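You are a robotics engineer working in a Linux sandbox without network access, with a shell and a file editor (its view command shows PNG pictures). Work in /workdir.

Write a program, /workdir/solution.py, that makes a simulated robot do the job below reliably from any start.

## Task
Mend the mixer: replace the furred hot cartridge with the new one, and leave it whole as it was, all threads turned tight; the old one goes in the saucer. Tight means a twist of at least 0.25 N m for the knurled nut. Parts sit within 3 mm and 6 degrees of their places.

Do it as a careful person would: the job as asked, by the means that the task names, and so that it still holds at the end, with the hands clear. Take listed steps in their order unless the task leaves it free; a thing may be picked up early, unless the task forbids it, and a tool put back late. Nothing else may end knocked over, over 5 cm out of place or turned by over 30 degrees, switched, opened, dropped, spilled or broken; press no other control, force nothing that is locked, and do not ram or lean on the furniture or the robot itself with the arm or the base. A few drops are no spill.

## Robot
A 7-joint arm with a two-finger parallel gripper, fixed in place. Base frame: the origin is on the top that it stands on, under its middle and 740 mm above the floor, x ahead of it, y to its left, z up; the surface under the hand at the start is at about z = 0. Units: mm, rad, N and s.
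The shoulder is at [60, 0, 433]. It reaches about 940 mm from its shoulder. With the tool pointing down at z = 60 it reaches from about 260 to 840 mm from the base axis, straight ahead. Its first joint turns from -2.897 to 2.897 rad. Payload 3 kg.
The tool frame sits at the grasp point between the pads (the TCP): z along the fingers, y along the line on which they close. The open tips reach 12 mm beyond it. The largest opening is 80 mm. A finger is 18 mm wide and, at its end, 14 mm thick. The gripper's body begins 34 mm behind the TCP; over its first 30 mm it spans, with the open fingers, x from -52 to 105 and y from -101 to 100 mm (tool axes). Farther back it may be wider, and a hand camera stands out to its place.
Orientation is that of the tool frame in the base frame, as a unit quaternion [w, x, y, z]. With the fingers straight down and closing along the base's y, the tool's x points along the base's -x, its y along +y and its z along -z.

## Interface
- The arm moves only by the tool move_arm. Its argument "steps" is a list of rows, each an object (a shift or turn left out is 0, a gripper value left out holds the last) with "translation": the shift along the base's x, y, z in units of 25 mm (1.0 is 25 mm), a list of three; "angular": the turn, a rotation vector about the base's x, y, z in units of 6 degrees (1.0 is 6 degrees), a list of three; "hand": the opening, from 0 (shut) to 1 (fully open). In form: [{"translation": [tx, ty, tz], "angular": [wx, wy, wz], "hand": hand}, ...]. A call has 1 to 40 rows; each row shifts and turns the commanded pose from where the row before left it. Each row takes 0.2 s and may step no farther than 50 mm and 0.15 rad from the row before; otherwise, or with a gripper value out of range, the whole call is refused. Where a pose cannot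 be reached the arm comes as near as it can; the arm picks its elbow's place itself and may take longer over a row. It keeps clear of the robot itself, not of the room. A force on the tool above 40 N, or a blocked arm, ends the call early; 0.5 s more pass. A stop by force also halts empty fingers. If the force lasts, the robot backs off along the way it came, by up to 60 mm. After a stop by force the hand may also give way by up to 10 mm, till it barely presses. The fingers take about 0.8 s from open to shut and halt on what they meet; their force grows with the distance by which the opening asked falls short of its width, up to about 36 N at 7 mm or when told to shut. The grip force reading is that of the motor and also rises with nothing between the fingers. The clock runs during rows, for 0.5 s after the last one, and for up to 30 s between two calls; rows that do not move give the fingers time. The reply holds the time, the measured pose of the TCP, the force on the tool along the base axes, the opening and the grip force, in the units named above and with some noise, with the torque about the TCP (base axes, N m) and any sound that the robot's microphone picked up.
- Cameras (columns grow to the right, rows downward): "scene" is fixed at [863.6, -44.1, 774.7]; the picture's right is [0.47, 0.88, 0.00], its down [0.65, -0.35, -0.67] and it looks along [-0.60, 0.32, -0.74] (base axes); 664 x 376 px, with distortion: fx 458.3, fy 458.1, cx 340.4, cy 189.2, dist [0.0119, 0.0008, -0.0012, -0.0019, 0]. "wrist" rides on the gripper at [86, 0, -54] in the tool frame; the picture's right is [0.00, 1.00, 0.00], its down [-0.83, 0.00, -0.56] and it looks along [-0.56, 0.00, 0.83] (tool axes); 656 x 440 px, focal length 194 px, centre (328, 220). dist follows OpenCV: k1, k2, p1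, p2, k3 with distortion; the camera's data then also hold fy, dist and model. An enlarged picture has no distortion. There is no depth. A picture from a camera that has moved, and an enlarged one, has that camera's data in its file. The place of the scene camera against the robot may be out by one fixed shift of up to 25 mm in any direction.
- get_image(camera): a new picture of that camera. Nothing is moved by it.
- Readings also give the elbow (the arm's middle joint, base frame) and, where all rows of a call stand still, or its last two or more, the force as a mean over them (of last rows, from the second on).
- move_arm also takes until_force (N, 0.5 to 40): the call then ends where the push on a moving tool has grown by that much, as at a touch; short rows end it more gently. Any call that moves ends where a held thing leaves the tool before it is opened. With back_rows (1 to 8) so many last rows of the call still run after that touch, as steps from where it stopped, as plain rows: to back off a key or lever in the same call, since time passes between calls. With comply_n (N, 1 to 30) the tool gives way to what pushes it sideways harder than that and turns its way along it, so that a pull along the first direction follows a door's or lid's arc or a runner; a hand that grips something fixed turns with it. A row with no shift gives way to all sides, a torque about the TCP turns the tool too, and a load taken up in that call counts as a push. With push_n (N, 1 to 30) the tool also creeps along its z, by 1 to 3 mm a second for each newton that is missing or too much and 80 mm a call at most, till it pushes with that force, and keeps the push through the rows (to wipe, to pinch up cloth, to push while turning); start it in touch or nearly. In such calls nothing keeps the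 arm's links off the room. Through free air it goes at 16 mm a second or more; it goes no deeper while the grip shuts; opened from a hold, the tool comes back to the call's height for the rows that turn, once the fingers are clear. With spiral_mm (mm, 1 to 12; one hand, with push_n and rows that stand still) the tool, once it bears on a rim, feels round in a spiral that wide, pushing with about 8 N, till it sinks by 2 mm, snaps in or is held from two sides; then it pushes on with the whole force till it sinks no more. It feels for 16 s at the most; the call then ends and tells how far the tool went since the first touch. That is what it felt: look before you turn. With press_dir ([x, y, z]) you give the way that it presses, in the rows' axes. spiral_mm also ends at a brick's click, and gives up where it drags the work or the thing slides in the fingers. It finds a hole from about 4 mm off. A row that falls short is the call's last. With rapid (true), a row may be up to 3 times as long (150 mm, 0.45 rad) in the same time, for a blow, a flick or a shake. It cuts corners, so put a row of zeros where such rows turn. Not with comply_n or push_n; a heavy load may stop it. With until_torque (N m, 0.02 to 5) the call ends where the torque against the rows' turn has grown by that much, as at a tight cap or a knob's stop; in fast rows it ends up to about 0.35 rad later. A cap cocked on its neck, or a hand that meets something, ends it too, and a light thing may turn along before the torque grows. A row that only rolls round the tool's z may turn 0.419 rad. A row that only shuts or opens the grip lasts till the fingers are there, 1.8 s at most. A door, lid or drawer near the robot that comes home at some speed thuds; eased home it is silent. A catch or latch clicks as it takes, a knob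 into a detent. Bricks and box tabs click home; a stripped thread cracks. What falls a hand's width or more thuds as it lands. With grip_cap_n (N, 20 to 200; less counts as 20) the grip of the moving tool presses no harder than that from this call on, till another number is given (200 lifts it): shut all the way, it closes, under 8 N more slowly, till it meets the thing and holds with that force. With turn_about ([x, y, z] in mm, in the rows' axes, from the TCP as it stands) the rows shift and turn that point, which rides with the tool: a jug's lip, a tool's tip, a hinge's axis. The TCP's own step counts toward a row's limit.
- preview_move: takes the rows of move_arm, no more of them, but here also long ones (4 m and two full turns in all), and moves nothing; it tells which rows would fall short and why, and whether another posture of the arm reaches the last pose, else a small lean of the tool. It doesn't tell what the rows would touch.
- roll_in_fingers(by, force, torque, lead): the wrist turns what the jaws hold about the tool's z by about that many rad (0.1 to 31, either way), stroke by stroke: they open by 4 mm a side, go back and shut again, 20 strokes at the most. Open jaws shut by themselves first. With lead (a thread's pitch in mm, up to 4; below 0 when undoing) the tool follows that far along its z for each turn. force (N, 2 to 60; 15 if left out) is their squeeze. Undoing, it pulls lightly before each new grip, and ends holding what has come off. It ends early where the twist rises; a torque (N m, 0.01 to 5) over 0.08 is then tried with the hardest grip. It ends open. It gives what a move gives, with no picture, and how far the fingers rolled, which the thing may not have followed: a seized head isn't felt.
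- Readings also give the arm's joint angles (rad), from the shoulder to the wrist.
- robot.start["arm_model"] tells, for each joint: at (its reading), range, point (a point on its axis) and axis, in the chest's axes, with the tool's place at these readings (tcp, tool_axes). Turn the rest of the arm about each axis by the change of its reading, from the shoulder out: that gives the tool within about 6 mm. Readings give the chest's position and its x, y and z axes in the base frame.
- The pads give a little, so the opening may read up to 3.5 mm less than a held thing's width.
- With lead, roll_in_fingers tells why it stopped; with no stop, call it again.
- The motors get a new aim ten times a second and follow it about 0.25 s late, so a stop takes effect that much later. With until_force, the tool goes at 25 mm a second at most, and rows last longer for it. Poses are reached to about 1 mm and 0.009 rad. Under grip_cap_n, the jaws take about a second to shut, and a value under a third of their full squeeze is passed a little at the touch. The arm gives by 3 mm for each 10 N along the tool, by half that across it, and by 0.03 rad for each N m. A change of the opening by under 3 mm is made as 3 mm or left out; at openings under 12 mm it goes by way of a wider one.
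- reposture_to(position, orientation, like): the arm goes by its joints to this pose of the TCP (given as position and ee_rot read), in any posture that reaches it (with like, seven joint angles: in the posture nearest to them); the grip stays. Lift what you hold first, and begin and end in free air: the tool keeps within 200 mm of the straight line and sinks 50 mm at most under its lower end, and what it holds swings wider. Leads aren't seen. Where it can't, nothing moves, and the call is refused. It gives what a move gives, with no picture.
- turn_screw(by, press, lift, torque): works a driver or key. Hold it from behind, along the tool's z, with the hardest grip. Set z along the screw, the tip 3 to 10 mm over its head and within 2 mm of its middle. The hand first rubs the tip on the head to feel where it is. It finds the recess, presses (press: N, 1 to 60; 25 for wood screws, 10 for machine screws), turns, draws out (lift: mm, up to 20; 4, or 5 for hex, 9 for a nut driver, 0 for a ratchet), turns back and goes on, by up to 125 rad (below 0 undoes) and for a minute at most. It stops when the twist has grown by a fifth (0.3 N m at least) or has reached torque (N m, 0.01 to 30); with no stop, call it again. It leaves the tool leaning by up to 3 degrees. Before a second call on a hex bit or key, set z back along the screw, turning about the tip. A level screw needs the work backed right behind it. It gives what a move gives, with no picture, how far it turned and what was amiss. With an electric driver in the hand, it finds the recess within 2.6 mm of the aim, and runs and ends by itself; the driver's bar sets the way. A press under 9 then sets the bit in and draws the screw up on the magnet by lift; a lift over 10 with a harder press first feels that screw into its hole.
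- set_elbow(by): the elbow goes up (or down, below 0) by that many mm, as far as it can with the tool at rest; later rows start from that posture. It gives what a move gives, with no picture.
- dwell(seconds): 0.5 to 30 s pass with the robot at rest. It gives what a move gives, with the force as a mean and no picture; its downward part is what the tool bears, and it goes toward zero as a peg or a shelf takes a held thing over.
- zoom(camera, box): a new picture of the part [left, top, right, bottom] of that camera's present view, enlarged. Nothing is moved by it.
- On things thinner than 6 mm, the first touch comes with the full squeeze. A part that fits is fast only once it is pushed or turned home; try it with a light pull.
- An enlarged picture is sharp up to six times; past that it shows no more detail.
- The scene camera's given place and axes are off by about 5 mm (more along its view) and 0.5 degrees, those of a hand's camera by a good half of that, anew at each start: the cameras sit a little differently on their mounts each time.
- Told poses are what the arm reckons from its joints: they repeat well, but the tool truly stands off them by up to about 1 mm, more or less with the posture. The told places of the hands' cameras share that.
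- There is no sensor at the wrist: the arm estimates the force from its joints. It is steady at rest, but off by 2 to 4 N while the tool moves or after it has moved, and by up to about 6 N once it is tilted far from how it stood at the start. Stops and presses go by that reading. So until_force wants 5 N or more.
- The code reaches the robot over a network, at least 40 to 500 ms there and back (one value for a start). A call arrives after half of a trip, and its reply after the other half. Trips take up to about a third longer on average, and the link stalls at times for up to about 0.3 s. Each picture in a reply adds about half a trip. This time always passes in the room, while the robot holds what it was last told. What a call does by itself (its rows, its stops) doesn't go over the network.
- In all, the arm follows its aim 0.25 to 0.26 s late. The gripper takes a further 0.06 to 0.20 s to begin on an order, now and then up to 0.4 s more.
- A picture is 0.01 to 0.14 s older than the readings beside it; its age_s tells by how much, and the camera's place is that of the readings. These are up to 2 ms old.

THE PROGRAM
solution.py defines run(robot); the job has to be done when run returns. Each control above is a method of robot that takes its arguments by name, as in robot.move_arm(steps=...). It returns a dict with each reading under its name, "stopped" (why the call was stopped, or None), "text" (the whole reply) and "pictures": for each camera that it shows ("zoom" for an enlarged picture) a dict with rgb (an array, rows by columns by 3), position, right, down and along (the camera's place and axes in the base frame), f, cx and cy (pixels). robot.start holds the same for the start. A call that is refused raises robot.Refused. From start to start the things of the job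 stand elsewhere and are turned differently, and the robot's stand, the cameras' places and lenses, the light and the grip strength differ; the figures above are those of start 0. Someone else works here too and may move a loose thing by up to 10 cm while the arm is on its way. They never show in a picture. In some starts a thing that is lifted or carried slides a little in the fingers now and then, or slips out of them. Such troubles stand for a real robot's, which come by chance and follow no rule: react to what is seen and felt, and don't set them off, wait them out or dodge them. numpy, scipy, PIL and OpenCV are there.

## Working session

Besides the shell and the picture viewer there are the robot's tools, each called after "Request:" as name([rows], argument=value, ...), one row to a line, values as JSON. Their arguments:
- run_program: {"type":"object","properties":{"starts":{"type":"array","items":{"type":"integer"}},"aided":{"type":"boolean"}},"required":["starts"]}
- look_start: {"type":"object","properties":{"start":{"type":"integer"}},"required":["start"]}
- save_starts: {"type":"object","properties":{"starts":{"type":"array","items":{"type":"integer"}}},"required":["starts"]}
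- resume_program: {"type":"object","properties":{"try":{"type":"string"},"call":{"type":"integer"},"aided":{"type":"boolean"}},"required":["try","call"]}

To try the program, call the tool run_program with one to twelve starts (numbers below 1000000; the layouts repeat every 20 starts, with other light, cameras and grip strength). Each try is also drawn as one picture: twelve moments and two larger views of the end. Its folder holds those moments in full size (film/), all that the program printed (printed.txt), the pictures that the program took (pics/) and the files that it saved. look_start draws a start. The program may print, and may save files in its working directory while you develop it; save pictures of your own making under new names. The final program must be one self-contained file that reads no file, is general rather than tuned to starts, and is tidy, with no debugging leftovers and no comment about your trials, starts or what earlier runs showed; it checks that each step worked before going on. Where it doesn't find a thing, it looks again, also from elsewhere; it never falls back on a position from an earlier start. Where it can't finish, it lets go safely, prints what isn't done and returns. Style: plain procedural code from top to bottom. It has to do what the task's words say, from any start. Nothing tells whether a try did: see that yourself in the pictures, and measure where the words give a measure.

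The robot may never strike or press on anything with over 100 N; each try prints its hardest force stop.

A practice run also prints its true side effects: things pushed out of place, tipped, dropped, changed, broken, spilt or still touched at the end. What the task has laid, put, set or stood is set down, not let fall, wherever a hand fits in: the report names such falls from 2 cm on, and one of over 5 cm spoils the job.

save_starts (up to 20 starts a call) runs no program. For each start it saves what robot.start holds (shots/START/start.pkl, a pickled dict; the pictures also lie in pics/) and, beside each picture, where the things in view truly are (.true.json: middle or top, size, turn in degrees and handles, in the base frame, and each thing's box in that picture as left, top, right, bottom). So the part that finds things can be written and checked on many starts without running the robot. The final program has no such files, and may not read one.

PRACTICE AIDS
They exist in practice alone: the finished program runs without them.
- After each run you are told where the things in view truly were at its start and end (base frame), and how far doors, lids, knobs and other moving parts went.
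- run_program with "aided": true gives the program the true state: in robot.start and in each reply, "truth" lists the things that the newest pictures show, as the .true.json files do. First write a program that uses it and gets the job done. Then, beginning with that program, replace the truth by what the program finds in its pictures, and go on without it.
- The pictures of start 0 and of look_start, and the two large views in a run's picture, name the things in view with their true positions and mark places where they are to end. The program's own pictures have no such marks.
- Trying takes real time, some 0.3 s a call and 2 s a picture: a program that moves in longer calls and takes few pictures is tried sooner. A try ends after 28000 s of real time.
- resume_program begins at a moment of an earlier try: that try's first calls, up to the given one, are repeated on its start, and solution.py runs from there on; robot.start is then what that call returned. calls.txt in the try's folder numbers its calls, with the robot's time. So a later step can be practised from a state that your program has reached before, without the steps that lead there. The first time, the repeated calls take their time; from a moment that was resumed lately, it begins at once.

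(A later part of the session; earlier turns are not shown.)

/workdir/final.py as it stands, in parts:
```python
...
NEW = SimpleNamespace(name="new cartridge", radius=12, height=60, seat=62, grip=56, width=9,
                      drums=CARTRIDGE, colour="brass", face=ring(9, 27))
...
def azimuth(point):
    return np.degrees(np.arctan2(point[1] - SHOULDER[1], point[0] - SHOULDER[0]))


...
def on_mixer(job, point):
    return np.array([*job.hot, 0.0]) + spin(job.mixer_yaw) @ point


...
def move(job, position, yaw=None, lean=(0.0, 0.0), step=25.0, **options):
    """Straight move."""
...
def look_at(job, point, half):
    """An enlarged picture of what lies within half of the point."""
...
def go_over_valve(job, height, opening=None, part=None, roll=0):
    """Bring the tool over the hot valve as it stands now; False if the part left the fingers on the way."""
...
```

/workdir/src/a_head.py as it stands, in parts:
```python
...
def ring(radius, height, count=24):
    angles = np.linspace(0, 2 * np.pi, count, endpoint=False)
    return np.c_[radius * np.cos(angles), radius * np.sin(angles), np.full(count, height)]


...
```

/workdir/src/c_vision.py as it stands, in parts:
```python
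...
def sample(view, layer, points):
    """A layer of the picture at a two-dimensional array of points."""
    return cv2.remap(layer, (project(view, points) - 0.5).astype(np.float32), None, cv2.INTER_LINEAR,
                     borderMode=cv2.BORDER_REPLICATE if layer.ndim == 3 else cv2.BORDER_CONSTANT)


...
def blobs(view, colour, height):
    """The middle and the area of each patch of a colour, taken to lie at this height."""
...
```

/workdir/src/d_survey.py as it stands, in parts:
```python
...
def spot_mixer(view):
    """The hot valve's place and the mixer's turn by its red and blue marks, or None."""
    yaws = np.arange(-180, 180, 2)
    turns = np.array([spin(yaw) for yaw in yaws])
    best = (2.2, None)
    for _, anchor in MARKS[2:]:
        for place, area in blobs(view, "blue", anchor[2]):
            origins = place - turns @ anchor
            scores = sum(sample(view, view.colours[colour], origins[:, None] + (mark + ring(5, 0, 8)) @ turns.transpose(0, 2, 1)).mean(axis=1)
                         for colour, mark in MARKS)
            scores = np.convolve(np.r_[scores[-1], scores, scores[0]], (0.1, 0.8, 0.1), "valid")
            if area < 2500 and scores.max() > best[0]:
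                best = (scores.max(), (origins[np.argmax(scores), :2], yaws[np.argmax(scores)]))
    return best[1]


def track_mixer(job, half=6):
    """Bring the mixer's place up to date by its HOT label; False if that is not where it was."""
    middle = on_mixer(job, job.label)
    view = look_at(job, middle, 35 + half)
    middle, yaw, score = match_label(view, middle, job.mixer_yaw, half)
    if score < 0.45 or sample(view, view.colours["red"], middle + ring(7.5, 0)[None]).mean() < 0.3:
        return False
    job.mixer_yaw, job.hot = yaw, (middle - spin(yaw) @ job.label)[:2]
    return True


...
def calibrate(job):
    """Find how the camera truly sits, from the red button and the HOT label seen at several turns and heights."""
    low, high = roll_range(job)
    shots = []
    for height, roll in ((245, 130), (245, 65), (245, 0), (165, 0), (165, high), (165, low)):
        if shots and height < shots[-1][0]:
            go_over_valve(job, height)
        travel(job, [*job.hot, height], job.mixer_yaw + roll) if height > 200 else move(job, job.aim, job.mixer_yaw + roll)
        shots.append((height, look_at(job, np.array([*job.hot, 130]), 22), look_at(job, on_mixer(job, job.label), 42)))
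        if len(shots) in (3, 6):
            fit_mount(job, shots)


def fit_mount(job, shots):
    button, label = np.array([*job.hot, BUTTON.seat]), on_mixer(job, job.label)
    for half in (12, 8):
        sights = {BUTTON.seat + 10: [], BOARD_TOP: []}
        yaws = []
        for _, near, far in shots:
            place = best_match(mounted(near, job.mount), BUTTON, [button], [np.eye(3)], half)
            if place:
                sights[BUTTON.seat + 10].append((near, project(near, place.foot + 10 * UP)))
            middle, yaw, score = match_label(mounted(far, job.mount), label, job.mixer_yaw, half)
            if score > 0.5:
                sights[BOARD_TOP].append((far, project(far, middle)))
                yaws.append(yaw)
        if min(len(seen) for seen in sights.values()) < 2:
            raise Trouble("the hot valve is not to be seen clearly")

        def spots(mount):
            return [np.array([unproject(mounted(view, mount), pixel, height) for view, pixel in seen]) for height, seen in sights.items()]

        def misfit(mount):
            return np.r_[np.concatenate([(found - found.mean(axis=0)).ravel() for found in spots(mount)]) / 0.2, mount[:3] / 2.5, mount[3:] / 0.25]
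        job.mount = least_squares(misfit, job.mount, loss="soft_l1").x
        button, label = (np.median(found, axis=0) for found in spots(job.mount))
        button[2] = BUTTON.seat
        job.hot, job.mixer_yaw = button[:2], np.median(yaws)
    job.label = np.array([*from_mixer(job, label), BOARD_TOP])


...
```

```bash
    view = look_at(job, np.array([*job.hot, part.seat + part.height / 2]), 45)
    feet = [np.array([*job.hot, part.seat + rise]) for rise in (0, 2.5, 5)]
    return best_match(view, part, feet, [spin(job.mixer_yaw)] * 3, 2) is not None


def unscrew(job):
    """Turn the gripped nut stroke by stroke till a light pull lifts it."""
    low, high = roll_range(job)
    height, turned = job.aim[2], 0
    while turned < 1900:
        stroke = job.mixer_yaw + high - job.yaw
        height, turned = height + NUT_PITCH * stroke / 360, turned + stroke
        move(job, [*job.hot, height], job.mixer_yaw + high, rest=2)
        if job.undone + turned > 900:
            force, before = job.reply["wrist_force"][2], job.tcp[2]
            move(job, [*job.hot, height + 3.5], rest=3)
            if job.tcp[2] - before > 2 and job.reply["wrist_force"][2] - force > -5:
                job.undone += turned
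                return
            move(job, [*job.hot, height])
        regrip_nut(job, height, low)
    raise Trouble("the knurled nut does not come free")


def regrip_nut(job, height, roll):
    set_opening(job, NUT.width + 11)
    move(job, [*job.hot, height], job.mixer_yaw + roll)
    set_opening(job, 0)
    if not holds(job, NUT):
        raise Trouble("the knurled nut is not between the fingers")


def tighten(job):
    """Run the nut down its thread and twist it tight."""
    low, high = roll_range(job)
    height, turned = NUT.seat + NUT.grip + 4, 0
    regrip_nut(job, height, high)
    while turned < 2200:
        height = max(height - NUT_PITCH * (high - low) / 360, NUT.seat + NUT.grip - 0.5)
        stopped = move(job, [*job.hot, height], job.mixer_yaw + low, until_torque=0.35, rest=2)
        turned += job.mixer_yaw + high - job.yaw
        regrip_nut(job, height, high)
        if (stopped and turned > job.undone - 250) or turned > job.undone + 150:
            twist = 0.38 if turned < job.undone + 400 else 0.3
            reply = note_reply(job, job.robot.roll_in_fingers(by=0.9, force=40, torque=twist, lead=NUT_PITCH))
            aim_here(job)
            if "torque asked" in reply["text"]:
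                return
            regrip_nut(job, height, high)
    raise Trouble("the knurled nut does not get tight")


def take_off(job, part, top):
    """Lift a part off the hot valve, whose top is then at the given height; False if it slips out."""
    for _ in range(3):
        go_over_valve(job, job.stack_top + 30, part.width + 20)
        stopped = move(job, [*job.hot, part.seat + part.grip], step=10, until_force=10)
        set_opening(job, 0)
        if not stopped and holds(job, part):
            break
        set_opening(job, part.width + 20)
    else:
        raise Trouble(f"the {part.name} cannot be gripped")
    job.held = part
    if part is NUT:
        unscrew(job)
    stopped = move(job, [*job.hot, job.aim[2] + 6], step=2) or move(job, [*job.hot, top + 16 + part.grip], step=12)
    if stopped and holds(job, part):
        raise Trouble(f"the {part.name} is stuck")
    job.stack_top = top
    return holds(job, part)


def free_spot(job, part, refused):
    """A place of bare wood near the mixer with room for the hand, and the yaw to use there."""
    spots = np.array([*job.hot, 0.0]) + square(450, 15)
    reaches = np.linalg.norm(spots[:, :2] - SHOULDER, axis=1)
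    wood = map_value(job.bench, spots[:, :2])
    space = np.min([beside for beside, _ in solids(job, spots, part)], axis=0)
    usable = (reaches > 350) & (reaches < 680) & (wood > 45) & (space > 60)
    for other in refused:
        usable &= np.linalg.norm(spots[:, :2] - other[:2], axis=1) > 70
    best = (-np.inf, None)
    for spot, edge, room in zip(spots[usable], wood[usable], space[usable]):
        gap = clearance(job, body_points(spot + part.grip * UP, tool_axes(azimuth(spot)), 80)[-28:]).min()
        score = min(edge, 100) + min(room, 90) + 1.5 * min(gap, 70) - 0.25 * np.linalg.norm(spot[:2] - job.hot) + 0.3 * min(reach(spot), 420)
        if gap > 15 and score > best[0]:
            best = (score, spot)
    if best[1] is None:
        raise Trouble(f"there is no room for the {part.name}")
    return best[1], best_yaw(job, best[1] + part.grip * UP, part.width + 22, azimuth(best[1]))[0]


def lower_onto(job, part, end, lean=(0.0, 0.0)):
    """Lower the held part till it rests with the TCP at about this end, and let go; False if it does not."""
    for _ in range(2):
        move(job, end - 6 * UP, lean=lean, step=3, until_force=6)
        if not holds(job, part):
            return False
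        if job.tcp[2] < end[2] + 5:
            set_opening(job, part.width + 18)
            job.held = None
            return True
    move(job, job.aim + 20 * UP, lean=lean)
    return False


def park(job, part):
    """Stand the held part on the bench; False if it slips out."""
    refused = []
    while len(refused) < 4:
        spot, yaw = free_spot(job, part, refused)
        stopped = travel(job, spot + (part.grip + 25) * UP, yaw, part=part)
        if holds(job, part) and not stopped and lower_onto(job, part, spot + held_depth(job, part) * UP):
            job.places[part.name] = placed(part, [*job.tcp[:2], 0], spin(yaw))
            move(job, spot + (part.grip + 40) * UP)
            return True
        if not holds(job, part):
            return False
        refused.append(spot)
    raise Trouble(f"the {part.name} cannot be set down")


def pick(job, part):
    """Grip a loose part from above, wherever it stands now."""
    opening = min(part.width + 22, 80)
    for _ in range(6):
        place = job.places[part.name]
        grip = place.foot + part.grip * UP
        yaw, _ = best_yaw(job, grip, opening, yaw_of(place.axes), 90 if part is HEAD else 5, skip=part)
        stopped = travel(job, grip + 38 * UP, yaw, opening)
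        seen = turned_match(look_at(job, middle_of(place), 50), part, place.foot, 14)
        if not seen:
            search(job, part, place.foot)
            continue
        if part is HEAD:
            yaw += wrap(yaw_of(seen.axes) - yaw, 90)
        job.places[part.name] = placed(part, seen.foot, spin(yaw))
        if stopped or np.linalg.norm(seen.foot - place.foot) > 6:
            continue
        grip = seen.foot + part.grip * UP
        move(job, grip + 38 * UP, yaw)
        if not move(job, grip, step=10, until_force=10):
            set_opening(job, 0)
            if holds(job, part):
                del job.places[part.name]
                job.held = part
                return
            set_opening(job, opening)
        move(job, grip + 38 * UP)
    raise Trouble(f"the {part.name} cannot be picked up")


def find_fallen(job, part):
    """After a slip: True if the part is on the hot valve, else find it on the bench."""
    job.held, fell = None, job.tcp
    job.stack_top = max(job.stack_top, part.seat + part.height)
    note_reply(job, job.robot.dwell(seconds=2))
    if np.linalg.norm(fell[:2] - job.hot) < 30 and is_on_valve(job, part):
        return True
    search(job, part, fell)
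    return False


def lay_in_saucer(job):
    """Stand the held old cartridge in the saucer, leaning the hand where that is far; False if it slips out."""
    for _ in range(5):
        saucer = job.places[SAUCER.name].foot
        outward = np.array([*unit(saucer[:2] - SHOULDER), 0.0])
        spot = saucer - outward * np.clip(reach(saucer) - 750, 0, 24)
        angle = np.clip((reach(spot) - 760) / 4.4, 0, 25)
        lean = outward[:2] * angle
        rest = spot + (SAUCER_FLOOR + OLD.radius * np.sin(np.radians(angle))) * UP
        down = tool_axes(0, lean)[:, 2]
        yaw, _ = best_yaw(job, rest - OLD.grip * down, 27, azimuth(spot), lean=lean, skip=SAUCER)
        above = np.array([*polar(min(reach(spot), 740), azimuth(spot)), 140])
        stopped = travel(job, above, yaw, part=OLD) or move(job, rest - OLD.grip * down + 40 * UP, lean=lean, until_force=10)
        if not holds(job, OLD):
            return False
        depth = held_depth(job, OLD)
        seen = best_match(look(job), SAUCER, [saucer], [np.eye(3)], 24)
        if not seen:
            move(job, above)
            seen = find_saucer(job, saucer)
        job.places[SAUCER.name] = seen
        if not stopped and np.linalg.norm(seen.foot - saucer) < 8 and lower_onto(job, OLD, rest - depth * down, lean):
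            move(job, job.aim - 40 * down, lean=lean)
            move(job, above)
            job.places[OLD.name] = placed(OLD, spot + SAUCER_FLOOR * UP, np.eye(3))
            return True
        if not holds(job, OLD):
            return False
        move(job, above)
    raise Trouble("the old cartridge cannot be put in the saucer")


def find_saucer(job, near):
    for turn in (0, -20, 20):
        facing = azimuth(near) + turn
        travel(job, [*polar(np.clip(reach(near) - 80, 350, 700), facing), 300], facing, part=job.held)
        seen = spot_saucer(look(job))
        if seen:
            return seen
    raise Trouble("the saucer is not to be seen")


def put_on(job, part, entry):
    """Lower the held part onto the hot valve, whose top is at entry, till it is home; False if it slips out."""
    home = part.seat + (5 if part is NUT else 0)
    roll = roll_range(job)[1] if part is NUT else 0
    for _ in range(3):
        if not go_over_valve(job, entry + 16 + part.grip, part=part, roll=roll):
            return False
        depth = held_depth(job, part)
        move(job, [*job.hot, entry + 4 + depth])
        move(job, [*job.hot, home + depth - 7], step=3, until_force=16 if part is BUTTON else 12)
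        if holds(job, part) and job.tcp[2] - depth > home + 3:
            follow(job, [], rest=10, push_n=8, spiral_mm=3)
            move(job, [*job.aim[:2], home + depth - 7], step=3, until_force=14)
        if not holds(job, part):
            return False
        if job.tcp[2] - depth < home + 3:
            return True
        move(job, [*job.aim[:2], entry + 16 + depth], step=8)
    raise Trouble(f"the {part.name} does not go home")


def press_button_home(job):
    """The button's catch snaps as it takes and pops as it lets go."""
    for force in (18, 26):
        catches = [sound for sound in job.sounds if "snap" in sound or "pop" in sound]
        if catches and catches[-1].rfind("snap") > catches[-1].rfind("pop"):
            return
        go_over_valve(job, 165, 0)
        set_opening(job, 0)
        move(job, [*job.hot, 138], step=3, until_force=force)
        move(job, [*job.hot, 165])


def remove(job, part, top):
    """Take a part off the hot valve: the old cartridge goes in the saucer, any other on the bench."""
    put_away = lay_in_saucer if part is OLD else lambda job: park(job, part)
    on_valve = True
    for _ in range(5):
        if not on_valve:
            pick(job, part)
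        if (not on_valve or take_off(job, part, top)) and put_away(job):
            return
        on_valve = find_fallen(job, part)
        if not on_valve:
            job.stack_top = top
            if part is not OLD:
                return
    raise Trouble(f"the {part.name} keeps slipping out")


def refit(job, part):
    """Fetch a part and fit it on the hot valve."""
    entry = job.stack_top
    for _ in range(5):
        pick(job, part)
        if put_on(job, part, entry):
            if part is NUT:
                tighten(job)
            set_opening(job, part.width + 18)
            job.held, job.stack_top = None, max(STEM_TOP, part.seat + part.height)
            move(job, [*job.hot, 170])
            if is_on_valve(job, part):
                return
            search(job, part, job.tcp)
        elif find_fallen(job, part):
            if take_off(job, part, entry) and park(job, part):
                continue
            find_fallen(job, part)
        job.stack_top = entry
    raise Trouble(f"the {part.name} cannot be fitted")


def leave(job):
    """Set down whatever is still held and take the hand away."""
    if job.held and holds(job, job.held):
        if np.linalg.norm(job.tcp[:2] - job.hot) < 10 and job.tcp[2] - job.held.grip < STEM_TOP:
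            set_opening(job, job.held.width + 18)
        else:
            move(job, [*job.aim[:2], job.held.grip - 6], step=5, until_force=6)
            set_opening(job, job.held.width + 18)
    if job.hot is not None and np.linalg.norm(job.tcp[:2] - job.hot) < 10:
        move(job, job.aim, max(job.yaw, job.mixer_yaw))
    move(job, [*job.aim[:2], max(job.aim[2], 300)], until_force=15)


def run(robot):
    job = SimpleNamespace(robot=robot, sounds=[], mount=np.zeros(6), hot=None, label=np.array(MARKS[0][1], float),
                          room=None, places={}, held=None, stack_top=136, undone=0)
    note_reply(job, robot.start)
    aim_here(job)
    job.lens = prepared(robot.start["pictures"]["wrist"], job.mount)
    job.lens.eye, job.lens.axes = job.axes.T @ (job.lens.eye - job.tcp), job.axes.T @ job.lens.axes
    steps = [("find the things", survey, ()),
             ("locate the hot valve", calibrate, ()),
             ("take off the index button", remove, (BUTTON, 124)),
             ("take off the cross head", remove, (HEAD, STEM_TOP)),
             ("take off the shroud", remove, (SHROUD, STEM_TOP)),
             ("unscrew the knurled nut", remove, (NUT, STEM_TOP)),
             ("put the old cartridge in the saucer", remove, (OLD, SOCKET_TOP)),
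             ("fit the new cartridge", refit, (NEW,)),
             ("screw the knurled nut tight", refit, (NUT,)),
             ("fit the shroud", refit, (SHROUD,)),
             ("fit the cross head", refit, (HEAD,)),
             ("fit the index button", refit, (BUTTON,)),
             ("press the index button home", press_button_home, ())]
    try:
        while steps:
            _, action, arguments = steps[0]
            action(job, *arguments)
            print("Done:", steps.pop(0)[0])
    except (Trouble, robot.Refused) as trouble:
        print(f"Stopped: {trouble}. Not done: {'; '.join(step[0] for step in steps)}.")
    leave(job)
E
cat > src/dev.py <<'E'


# ======== dev only
import pickle, sys
_T = {"index button": "hot index button", "cross head": "cross head", "shroud": "chrome shroud", "knurled nut": "knurled nut",
      "old cartridge": "furred hot cartridge", "new cartridge": "new cartridge", "saucer": "saucer"}
_S = SimpleNamespace(n=0, truth=None, job=None, log=open("log.txt", "w"))
np.set_printoptions(suppress=True, linewidth=200)
def _log(*a):
    j = _S.job
    print(f"{j.reply['time_s']:.0f}" if j else "", *a, file=_S.log, flush=True)
def _true(part):
    f = [t for t in _S.truth or [] if t["name"] == _T[part.name]]
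    j = _S.job
    if j.hot is not None:
        f = [t for t in f if np.linalg.norm(np.subtract(t["centre"][:2], on_mixer(j, [150, 0, 0])[:2])) > 20 or t["centre"][2] < 60]
    return f[0] if f else None
class _Rec:
    def __init__(s, r): s.r, s.start, s.Refused = r, r.start, r.Refused
    def __getattr__(s, name):
        def call(**k):
            r = getattr(s.r, name)(**k); _S.n += 1
            _S.truth = r.get("truth", _S.truth)
            who = [f.f_code.co_name for f in (sys._getframe(i) for i in range(1, 5)) ]
            who = [w for w in who if w not in ("look", "look_at", "follow", "move", "wrapped", "call")][0]
            j = _S.job
            if r.get("pictures"):
                pic = dict(list(r["pictures"].values())[0]); pic["rgb"] = cv2.imencode(".jpg", pic["rgb"], [1, 97, cv2.IMWRITE_JPEG_SAMPLING_FACTOR, cv2.IMWRITE_JPEG_SAMPLING_FACTOR_444])[1]
                pickle.dump(dict(tag=who, pic=pic, tcp=j.tcp, axes=j.axes, mount=j.mount, truth=r.get("truth"), hot=j.hot, yaw=getattr(j, "mixer_yaw", None), label=j.label), open(f"d{_S.n:03d}_{who}.pkl", "wb"))
            else:
                ex = [l[:70] for l in r["text"].split("\n") if l.startswith(("heard", "stopped", "fingers rolled")) or "out of reach" in l]
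                print(f"    #{_S.n} {r['time_s']:.0f} {who} {name[:4]} p{r['position']} o{r['opening']} F{r['wrist_force']} Tz{r['ft_torque'][2]} q{np.round(r['joint angles'], 1).tolist()} {ex or ''}", file=_S.log, flush=True)
            return r
        return call
def _wrap(name, after):
    f = globals()[name]
    def wrapped(*a, **k):
        if a and hasattr(a[0], "robot"): _S.job = a[0]
        r = f(*a, **k); after(r, *a, **k); return r
    globals()[name] = wrapped
def _mix(job):
    m = [t for t in _S.truth or [] if t["name"] == "spare mixer tap"]
    if not m: return f"hot {np.round(job.hot, 1)} yaw {job.mixer_yaw:.1f}"
    return f"hot err {np.round(job.hot - m[0]['centre'][:2] - spin(m[0]['yaw'])[:2, :2] @ [-75, -23.7], 1)} yaw {job.mixer_yaw:.1f}/{m[0]['yaw']}"
def _pl(part, p):
    t = _true(part)
    return f"{part.name} " + (f"{np.round(p.foot, 1)} yaw {yaw_of(p.axes):.0f} up {p.axes[2, 2]:.1f}" if p else "None") + (f" true {t['centre']} yaw {t['yaw']} tilt {t['tilt']}" if t else "")
def _depth(r, job, part):
    t = _true(part)
    _log("depth", part.name, r - part.grip, f"true {np.round(job.axes.T @ (np.array(t['centre']) - job.tcp) - [0, 0, part.grip - part.height / 2], 1)} tilt {t['tilt']}" if t else "")
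_last = {}
_wrap("note_reply", lambda r, *a: None)
_wrap("match", lambda r, v, part, *a: _last.setdefault("m", []).append((round(float(r[1]), 2), round(float(r[2]), 2))))
_wrap("match_label", lambda r, *a: _last.update(l=round(float(r[2]), 2)))
def _bm(r, v, part, *a):
    m = _last.pop("m"); _log("  match", _pl(part, r), max(m, key=lambda x: x[0] + .4 * x[1]))
_wrap("best_match", _bm)
_wrap("track_mixer", lambda r, job, *a: _log("track", r, _last["l"], _mix(job)))
_wrap("fit_mount", lambda r, job, *a: _log("mount", np.round(job.mount, 2), "label", np.round(job.label, 1), _mix(job)))
_wrap("held_depth", _depth)
def _sv(r, job):
    _log("survey", [_pl(p.part, p) for p in job.places.values()]); np.savez_compressed("maps.npz", bench=job.bench.astype(np.int16), room=job.room.astype(np.int16))
_wrap("survey", _sv)
_wrap("free_spot", lambda r, job, part, *a: _log("spot", part.name, np.round(r[0]), round(r[1])))
_wrap("search", lambda r, job, part, *a: (_log("SEARCH", _pl(part, job.places[part.name])), print("SEARCH", _pl(part, job.places[part.name]))))
_wrap("unwind", lambda r, job: _log("UNWIND"))
_wrap("unscrew", lambda r, job: _log("undone", job.undone))
_ff = find_fallen
def find_fallen(job, part):
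    _log("SLIP", part.name, np.round(job.tcp)); print("SLIP", part.name, np.round(job.tcp), "call", _S.n)
    return _ff(job, part)
_print, _run = print, run
def print(*a, **k):
    if a and a[0] == "Done:": _log(*a)
    else: _print(*a, **k)
def run(robot):
    _run(_Rec(robot))
E
cat > build.sh <<'E'
#!/bin/sh
cd /workdir; cat src/a_head.py src/b_motion.py src/c_vision.py src/d_survey.py src/e_steps.py > final.py
if [ "$1" = final ]; then cp final.py solution.py; else cat final.py src/dev.py > solution.py; fi
python -m py_compile solution.py && wc -l final.py
E
chmod +x build.sh; ./build.sh
cat > tmp/v.py <<'E'
import sys,glob,pickle,time
sys.path.insert(0,'/workdir/tmp');from dump import load
exec(open('/workdir/final.py').read())
np.set_printoptions(suppress=True,linewidth=170)
def draw(view,pts,name,col=(0,255,0),im=None):
    im=view.told['rgb'][...,::-1].copy() if im is None else im
    for u in project(view,pts):cv2.circle(im,tuple(((u-.5)*16).astype(int)),20,col,-1,cv2.LINE_AA,4)
    cv2.imwrite(f'/workdir/tmp/d/{name}.png',im);return im
def tr(d,n):return [t for t in d['truth'] if t['name']==n]
def mixer(d):
    m=tr(d,'spare mixer tap')[0];return SimpleNamespace(mixer_yaw=m['yaw'],hot=np.array(m['centre'][:2])+spin(m['yaw'])[:2,:2]@[-75,-23.7])
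E
cat > tmp/t6.py <<'E'
exec(open('/workdir/tmp/v.py').read())
import json
items=[(f,load(f)) for f in sorted(glob.glob('runs/019*/d*survey*.pkl'))]
for s in range(20):
    j=json.load(open(f'shots/{s}/pics/000_wrist.true.json'));j=j if isinstance(j,list) else j['things']
    items.append((f'shot{s}',dict(pic=pickle.load(open(f'shots/{s}/start.pkl','rb'))['pictures']['wrist'],truth=j)))
for f,d in items:
    v=prepared(d['pic'],np.zeros(6))
    for m in v.colours.values():m[272:]=0
    a=spot_mixer(v);b=spot_saucer(v);c=spot_cartridge(v);o=f[-22:]
    if tr(d,'spare mixer tap'):
        j=mixer(d);o+=f' mix {np.round(a[0]-j.hot)} {a[1]-j.mixer_yaw}' if a else ' mix MISS'
    elif a:o+=' mix FALSE'
    for n,p in(('saucer',b),('new cartridge',c)):
        t=tr(d,n)
        o+=f' {n[:3]} '+(str(np.round(p.foot[:2]-t[0]['centre'][:2])) if p and t else 'MISS' if t else f'?{np.round(p.foot)}' if p else '-')
    print(o)
E
python tmp/t6.py
```

```text
988 final.py
tart0/d000_survey0.pkl mix [277. -92.] 202.0 sau ?[627. 285.   0.] new MISS
tart0/d002_survey1.pkl mix [273. -44.] -140.0 sau ?[626. 284.   0.] new [-0.  4.]
art19/d000_survey0.pkl mix [-0.  2.] 1.0 sau ?[656. 243.   0.] new [3. 3.]
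art19/d002_survey1.pkl mix [5. 4.] -1.0 sau ?[665. 242.   0.] new [5. 0.]
tart7/d000_survey0.pkl mix [ 1. -2.] 0.0 sau ?[293. 621.   0.] new [ 3. -1.]
tart7/d002_survey1.pkl mix [ 1. -1.] 0.0 sau ?[294. 621.   0.] new [ 3. -0.]
tart8/d000_survey0.pkl mix [-7. -3.] 1.0 sau ?[837. 345.   0.] new [-4. -0.]
tart8/d002_survey1.pkl mix [-8. -4.] 1.0 sau ?[838. 344.   0.] new [-3. -2.]
shot0 mix [280. -72.] -150.0 sau [6. 8.] new MISS
shot1 mix MISS sau ?[394. 730.   0.] new MISS
shot2 mix [-2.  2.] 1.0 sau ?[764. 264.   0.] new [8. 2.]
shot3 mix MISS sau - new [1. 2.]
shot4 mix MISS sau ?[270. 793.   0.] new [ 6. -2.]
shot5 mix MISS sau - new MISS
shot6 mix MISS sau - new [-3.  1.]
shot7 mix [135. 262.] -158.0 sau [ 1. -1.] new -
shot8 mix [-7. -4.] 1.0 sau - new MISS
shot9 mix [-1. -1.] 0.0 sau ?[705. 291.   0.] new -
shot10 mix [-28.  30.] -16.0 sau ?[336. 706.   0.] new MISS
shot11 mix MISS sau - new [0. 1.]
shot12 mix MISS sau - new [3. 2.]
shot13 mix MISS sau - new [ 1. -3.]
shot14 mix [3. 7.] -2.0 sau ?[774. 357.   0.] new [ 1. 10.]
shot15 mix [3. 2.] -1.0 sau - new MISS
shot16 mix MISS sau - new MISS
shot17 mix [ 3. -0.] 2.0 sau ?[766. 322.   0.] new MISS
shot18 mix MISS sau - new MISS
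shot19 mix MISS sau - new [ 7. -2.]
```

```bash
cd /workdir && python - <<'E'
p='src/d_survey.py';s=open(p).read()
old=s[s.index("    best = (2.2, None)"):s.index("def track_mixer")]
new='''    best = (2.1, None)
    for _, anchor in MARKS[2:]:
        for place in [place for place, area in blobs(view, "blue", anchor[2]) if area < 2500]:
            origins = place - turns @ anchor
            scores = sum(sign * sample(view, view.colours[colour], origins[:, None] + (mark + ring(radius, 0, 8)) @ turns.transpose(0, 2, 1)).mean(axis=1)
                         for colour, mark in MARKS for sign, radius in ((1, 5), (-1, 32)))
            if scores.max() > best[0]:
                best = (scores.max(), (origins[np.argmax(scores), :2], yaws[np.argmax(scores)]))
    return best[1]


'''
s=s.replace(old,new)
open(p,'w').write(s)
E
./build.sh; python tmp/t6.py | cut -c1-50 | paste - - -
```

```text
987 final.py
tart0/d000_survey0.pkl mix [-3.  2.] 2.0 sau ?[627	tart0/d002_survey1.pkl mix [-4.  1.] 2.0 sau ?[626	art19/d000_survey0.pkl mix [-0.  2.] 1.0 sau ?[656
art19/d002_survey1.pkl mix [5. 4.] -1.0 sau ?[665.	tart7/d000_survey0.pkl mix [ 1. -2.] 0.0 sau ?[293	tart7/d002_survey1.pkl mix [ 1. -1.] 0.0 sau ?[294
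tart8/d000_survey0.pkl mix [-3.  1.] -1.0 sau ?[83	tart8/d002_survey1.pkl mix [-8. -1.] -1.0 sau ?[83	shot0 mix [5. 1.] 2.0 sau [6. 8.] new MISS
shot1 mix MISS sau ?[394. 730.   0.] new MISS	shot2 mix [-2.  2.] 1.0 sau ?[764. 264.   0.] new 	shot3 mix MISS sau - new [1. 2.]
shot4 mix MISS sau ?[270. 793.   0.] new [ 6. -2.]	shot5 mix MISS sau - new MISS	shot6 mix MISS sau - new [-3.  1.]
shot7 mix [ 1. -0.] 0.0 sau [ 1. -1.] new -	shot8 mix [-7. -4.] 1.0 sau - new MISS	shot9 mix [ 4. -4.] 2.0 sau ?[705. 291.   0.] new 
shot10 mix [-28.  30.] -16.0 sau ?[336. 706.   0.]	shot11 mix [-4.  4.] 1.0 sau - new [0. 1.]	shot12 mix MISS sau - new [3. 2.]
shot13 mix MISS sau - new [ 1. -3.]	shot14 mix [3. 7.] -2.0 sau ?[774. 357.   0.] new 	shot15 mix [3. 2.] -1.0 sau - new MISS
shot16 mix MISS sau - new MISS	shot17 mix [0. 5.] -2.0 sau ?[766. 322.   0.] new 	shot18 mix [-5. -3.] 1.0 sau - new MISS
shot19 mix MISS sau - new [ 7. -2.]		
```

```bash
cd /workdir && python - <<'E'
p='src/d_survey.py';s=open(p).read()
old=s[s.index("    shots = []\n"):s.index("def fit_mount")]
new='''    shots = []
    for height, rolls in ((245, (130, 65, 0)), (165, (low, high, 0))):
        go_over_valve(job, height)
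        for roll in rolls:
            move(job, job.aim, min(job.mixer_yaw + roll, azimuth(job.hot) + 190))
            shots.append((look_at(job, np.array([*job.hot, 130]), 24), look_at(job, on_mixer(job, job.label), 42)))
        fit_mount(job, shots)


'''
s=s.replace(old,new).replace("for _, near, far in shots:","for near, far in shots:")
open(p,'w').write(s)
E
./build.sh
```

```text
986 final.py
```

Request:
run_program(starts=[7], aided=true)

```text
start 7: the program ran to its end; ended at 347 s after 191 calls; force stops 0; side effects: none; picture: runs/020_start7/film.png
truly, at the start (base frame, mm): spare mixer tap middle [196.0, 355.0, 124.0], turned 52.0 degrees; chrome shroud middle [169.0, 282.0, 79.0], turned 52.0 degrees; cross head middle [169.0, 282.0, 112.0], turned 52.0 degrees; chrome shroud middle [261.0, 400.0, 79.0], turned 52.0 degrees; cross head middle [261.0, 400.0, 112.0], turned 52.0 degrees; hot index button middle [169.0, 282.0, 129.0], turned 52.0 degrees; cold index button middle [261.0, 400.0, 129.0], turned 52.0 degrees; mixer scrap top [289.0, 618.0, 5.0], turned 21.0 degrees; saucer middle [289.0, 618.0, 12.0], turned 21.0 degrees
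truly, at the end (base frame, mm): spare mixer tap middle [195.0, 354.0, 124.0], turned 52.0 degrees; new cartridge middle [-98.0, 270.0, 34.0], turned 51.0 degrees; chrome shroud middle [63.0, 358.0, 21.0], turned 8.0 degrees; cross head middle [454.0, 553.0, 12.0], turned 55.0 degrees; chrome shroud middle [260.0, 399.0, 79.0], turned 52.0 degrees; cross head middle [260.0, 399.0, 112.0], turned 52.0 degrees; knurled nut middle [528.0, 463.0, 12.0], turned 30.0 degrees; hot index button middle [4.0, 417.0, 7.0], turned 98.0 degrees; cold index button middle [260.0, 399.0, 129.0], turned 52.0 degrees; furred hot cartridge middle [292.0, 617.0, 35.0], turned 69.0 degrees; mixer scrap top [289.0, 618.0, 5.0], turned 21.0 degrees; blue parts tray middle [-145.0, 244.0, 5.0], turned 51.0 degrees; mixer tap leaflet middle [-53.0, 672.0, 133.0], turned 52.0 degrees
The elbow stays where it is.
The elbow stays where it is.
The elbow stays where it is.
The elbow stays where it is.
Stopped: the new cartridge cannot be picked up. Not done: fit the new cartridge; screw the knurled nut tight; fit the shroud; fit the cross head; fit the index button; press the index button home.
```

```bash
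cd /workdir && L=runs/020_start7/log.txt; grep -v "^    #" $L | grep -v "match index" | cut -c1-150 | head -70; echo; tail -32 $L | grep "#" | cut -c1-210 | head -16
```

```text
7 track True 0.66 hot err [2.9 0.2] yaw 52.0/52.0
11   match saucer [292.3 616.7   0. ] yaw -0 up 1.0 (0.67, 0.92)
15   match saucer [293.  620.9   0. ] yaw -0 up 1.0 (0.71, 0.92)
18   match saucer [294.9 624.2   0. ] yaw -0 up 1.0 (0.69, 0.92)
18 survey ['saucer [292.3 616.7   0. ] yaw -0 up 1.0', 'new cartridge [-94.8 269.8   4. ] yaw 120 up 1.0 true [-98.0, 270.0, 34.0] yaw 51.0 tilt 0']
18 Done: find the things
23 track True 0.71 hot err [2.4 0.3] yaw 52.3/52.0
33 mount [ 0.77 -1.17  1.4  -0.11  0.16  0.08] label [ -0.2 -40.7  35. ] hot err [0.6 0.6] yaw 52.3/52.0
38 track True 0.7 hot err [0.2 0.2] yaw 52.0/52.0
45 mount [-0.4  -2.03 -0.8  -0.5   0.33  0.41] label [ -0.3 -40.6  35. ] hot err [ 0.5 -1. ] yaw 52.0/52.0
45 Done: locate the hot valve
50 track True 0.69 hot err [ 0.5 -0.5] yaw 51.3/52.0
56 spot index button [  4. 418.   0.] 98
62 depth index button -0.5 true [0.6 0.6 0.6] tilt 0
66 Done: take off the index button
72 track True 0.67 hot err [0.  0.2] yaw 51.3/52.0
80 spot cross head [454. 553.   0.] 55
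87 depth cross head -0.75 true [0.  0.7 0.1] tilt 0
92 Done: take off the cross head
98 track True 0.69 hot err [-0.2  0.1] yaw 51.6/52.0
107 spot shroud [ 63. 357.   0.] 14
112 depth shroud -1.75 true [-0.1 -0.3 -1. ] tilt 0
116 Done: take off the shroud
120 track True 0.71 hot err [0.2 0.1] yaw 51.3/52.0
253 undone 1120.0
256 spot knurled nut [529. 462.   0.] 45
266 depth knurled nut 0.5 true [ 0.9  0.5 -0. ] tilt 0
271 Done: unscrew the knurled nut
278 track True 0.7 hot err [ 1.8 -0.1] yaw 52.3/52.0
293 depth old cartridge 0.0 true [ 0.3  0.4 -0.1] tilt 1
293   match saucer [290.6 618.    0. ] yaw -0 up 1.0 true [289.0, 618.0, 12.0] yaw 21.0 tilt 0 (0.64, 0.9)
300 Done: put the old cartridge in the saucer
309   match new cartridge [-97.4 271.7   4. ] yaw 120 up 1.0 true [-98.0, 270.0, 34.0] yaw 51.0 tilt 0 (0.75, 0.81)
313 UNWIND
318   match new cartridge [-97.4 271.7   4. ] yaw 120 up 1.0 true [-98.0, 270.0, 34.0] yaw 51.0 tilt 0 (0.75, 0.79)
322 UNWIND
327   match new cartridge [-96.6 271.3   4. ] yaw 120 up 1.0 true [-98.0, 270.0, 34.0] yaw 51.0 tilt 0 (0.75, 0.79)
333 UNWIND
334   match new cartridge [-97.2 271.6   4. ] yaw 120 up 1.0 true [-98.0, 270.0, 34.0] yaw 51.0 tilt 0 (0.75, 0.82)
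339   match new cartridge [-97.3 271.5   4. ] yaw 120 up 1.0 true [-98.0, 270.0, 34.0] yaw 51.0 tilt 0 (0.75, 0.79)
345 UNWIND
346   match new cartridge [-96.8 271.3   4. ] yaw 120 up 1.0 true [-98.0, 270.0, 34.0] yaw 51.0 tilt 0 (0.76, 0.82)

    #161 309 travel move p[-95.2, 268.9, 179.7] o31.2 F[2.2, 0.3, -1.3] Tz-0.12 q[0.4, 0.2, 1.5, 2.9, -0.7, 0.3, 0.5] ["stopped in row 35: the arm was blocked (arm near the robot's body); th"]
    #163 311 unwind move p[-94.9, 269.1, 300.1] o31.2 F[-0.3, 0.2, 0.7] Tz-0.04 q[-0.3, 0.8, 2.2, 2.9, -0.8, 0.9, 0.6] 
    #164 313 unwind move p[-154.9, 372.2, 440.6] o31.2 F[1.3, -0.8, -0.6] Tz-0.14 q[0.0, 0.7, 2.2, 2.4, -0.6, 1.2, 0.5] 
    #165 318 travel move p[-97.6, 269.7, 180.7] o31.2 F[1.0, 0.1, -0.6] Tz-0.08 q[0.4, 0.2, 1.5, 2.9, -0.7, 0.3, 0.5] ["stopped in row 19: the arm was blocked (arm near the robot's body); th"]
    #167 320 unwind move p[-97.2, 269.5, 300.6] o31.2 F[2.5, 0.2, -0.1] Tz-0.04 q[-0.2, 0.8, 2.2, 2.9, -0.8, 0.9, 0.6] 
    #168 322 unwind move p[-156.9, 371.9, 440.5] o31.2 F[2.9, -0.2, -1.4] Tz-0.1 q[0.1, 0.7, 2.2, 2.4, -0.6, 1.2, 0.5] 
    #169 327 travel move p[-97.4, 272.0, 98.6] o31.2 F[1.2, 0.3, -1.0] Tz0.03 q[1.4, 0.5, 0.4, 2.7, -1.5, 0.2, 1.2] 
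    #171 328 pick move p[-96.5, 271.0, 98.9] o31.2 F[0.2, 0.8, -1.3] Tz-0.09 q[1.4, 0.5, 0.4, 2.7, -1.5, 0.2, 1.2] 
    #172 330 pick move p[-96.6, 270.5, 69.8] o31.2 F[0.1, 1.1, -1.3] Tz0.07 q[1.4, 0.6, 0.4, 2.6, -1.7, 0.2, 1.4] ['out of reach, approached as far as the arm can: row 4 (row 4: the arm ']
    #173 331 pick move p[-96.8, 271.8, 98.0] o31.2 F[1.6, 0.9, -1.1] Tz-0.23 q[1.4, 0.5, 0.4, 2.7, -1.6, 0.2, 1.2] 
    #174 332 unwind move p[-96.6, 271.5, 168.9] o31.2 F[1.0, 1.9, 0.8] Tz-0.17 q[0.9, 0.1, 1.0, 2.9, -0.6, 0.2, 0.4] ['out of reach, approached as far as the arm can: row 4 (row 4: the arm ']
    #175 333 unwind move p[-96.8, 271.7, 169.0] o31.2 F[0.7, 1.8, 0.9] Tz-0.17 q[0.9, 0.1, 1.0, 2.9, -0.6, 0.2, 0.4] ['out of reach, approached as far as the arm can: row 1 (row 1: the arm ']
    #176 334 travel move p[-96.7, 271.6, 170.2] o31.2 F[0.7, 1.2, -0.2] Tz-0.19 q[0.9, 0.1, 1.1, 3.0, -0.5, 0.2, 0.4] ['out of reach, approached as far as the arm can: row 1 (row 1: the arm ']
    #178 339 travel move p[-96.7, 271.8, 97.6] o31.2 F[1.3, 1.7, 0.0] Tz0.05 q[1.5, 0.4, 0.3, 2.7, -1.5, 0.1, 1.2] 
    #180 340 pick move p[-96.9, 271.6, 97.8] o31.2 F[1.6, 1.4, 0.1] Tz0.06 q[1.5, 0.4, 0.3, 2.7, -1.5, 0.1, 1.2] 
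    #181 342 pick move p[-97.4, 271.7, 68.7] o31.2 F[-0.1, 1.4, 0.5] Tz0.04 q[1.5, 0.6, 0.3, 2.6, -1.7, 0.1, 1.4] ['out of reach, approached as far as the arm can: row 4 (row 4: the arm ']
```

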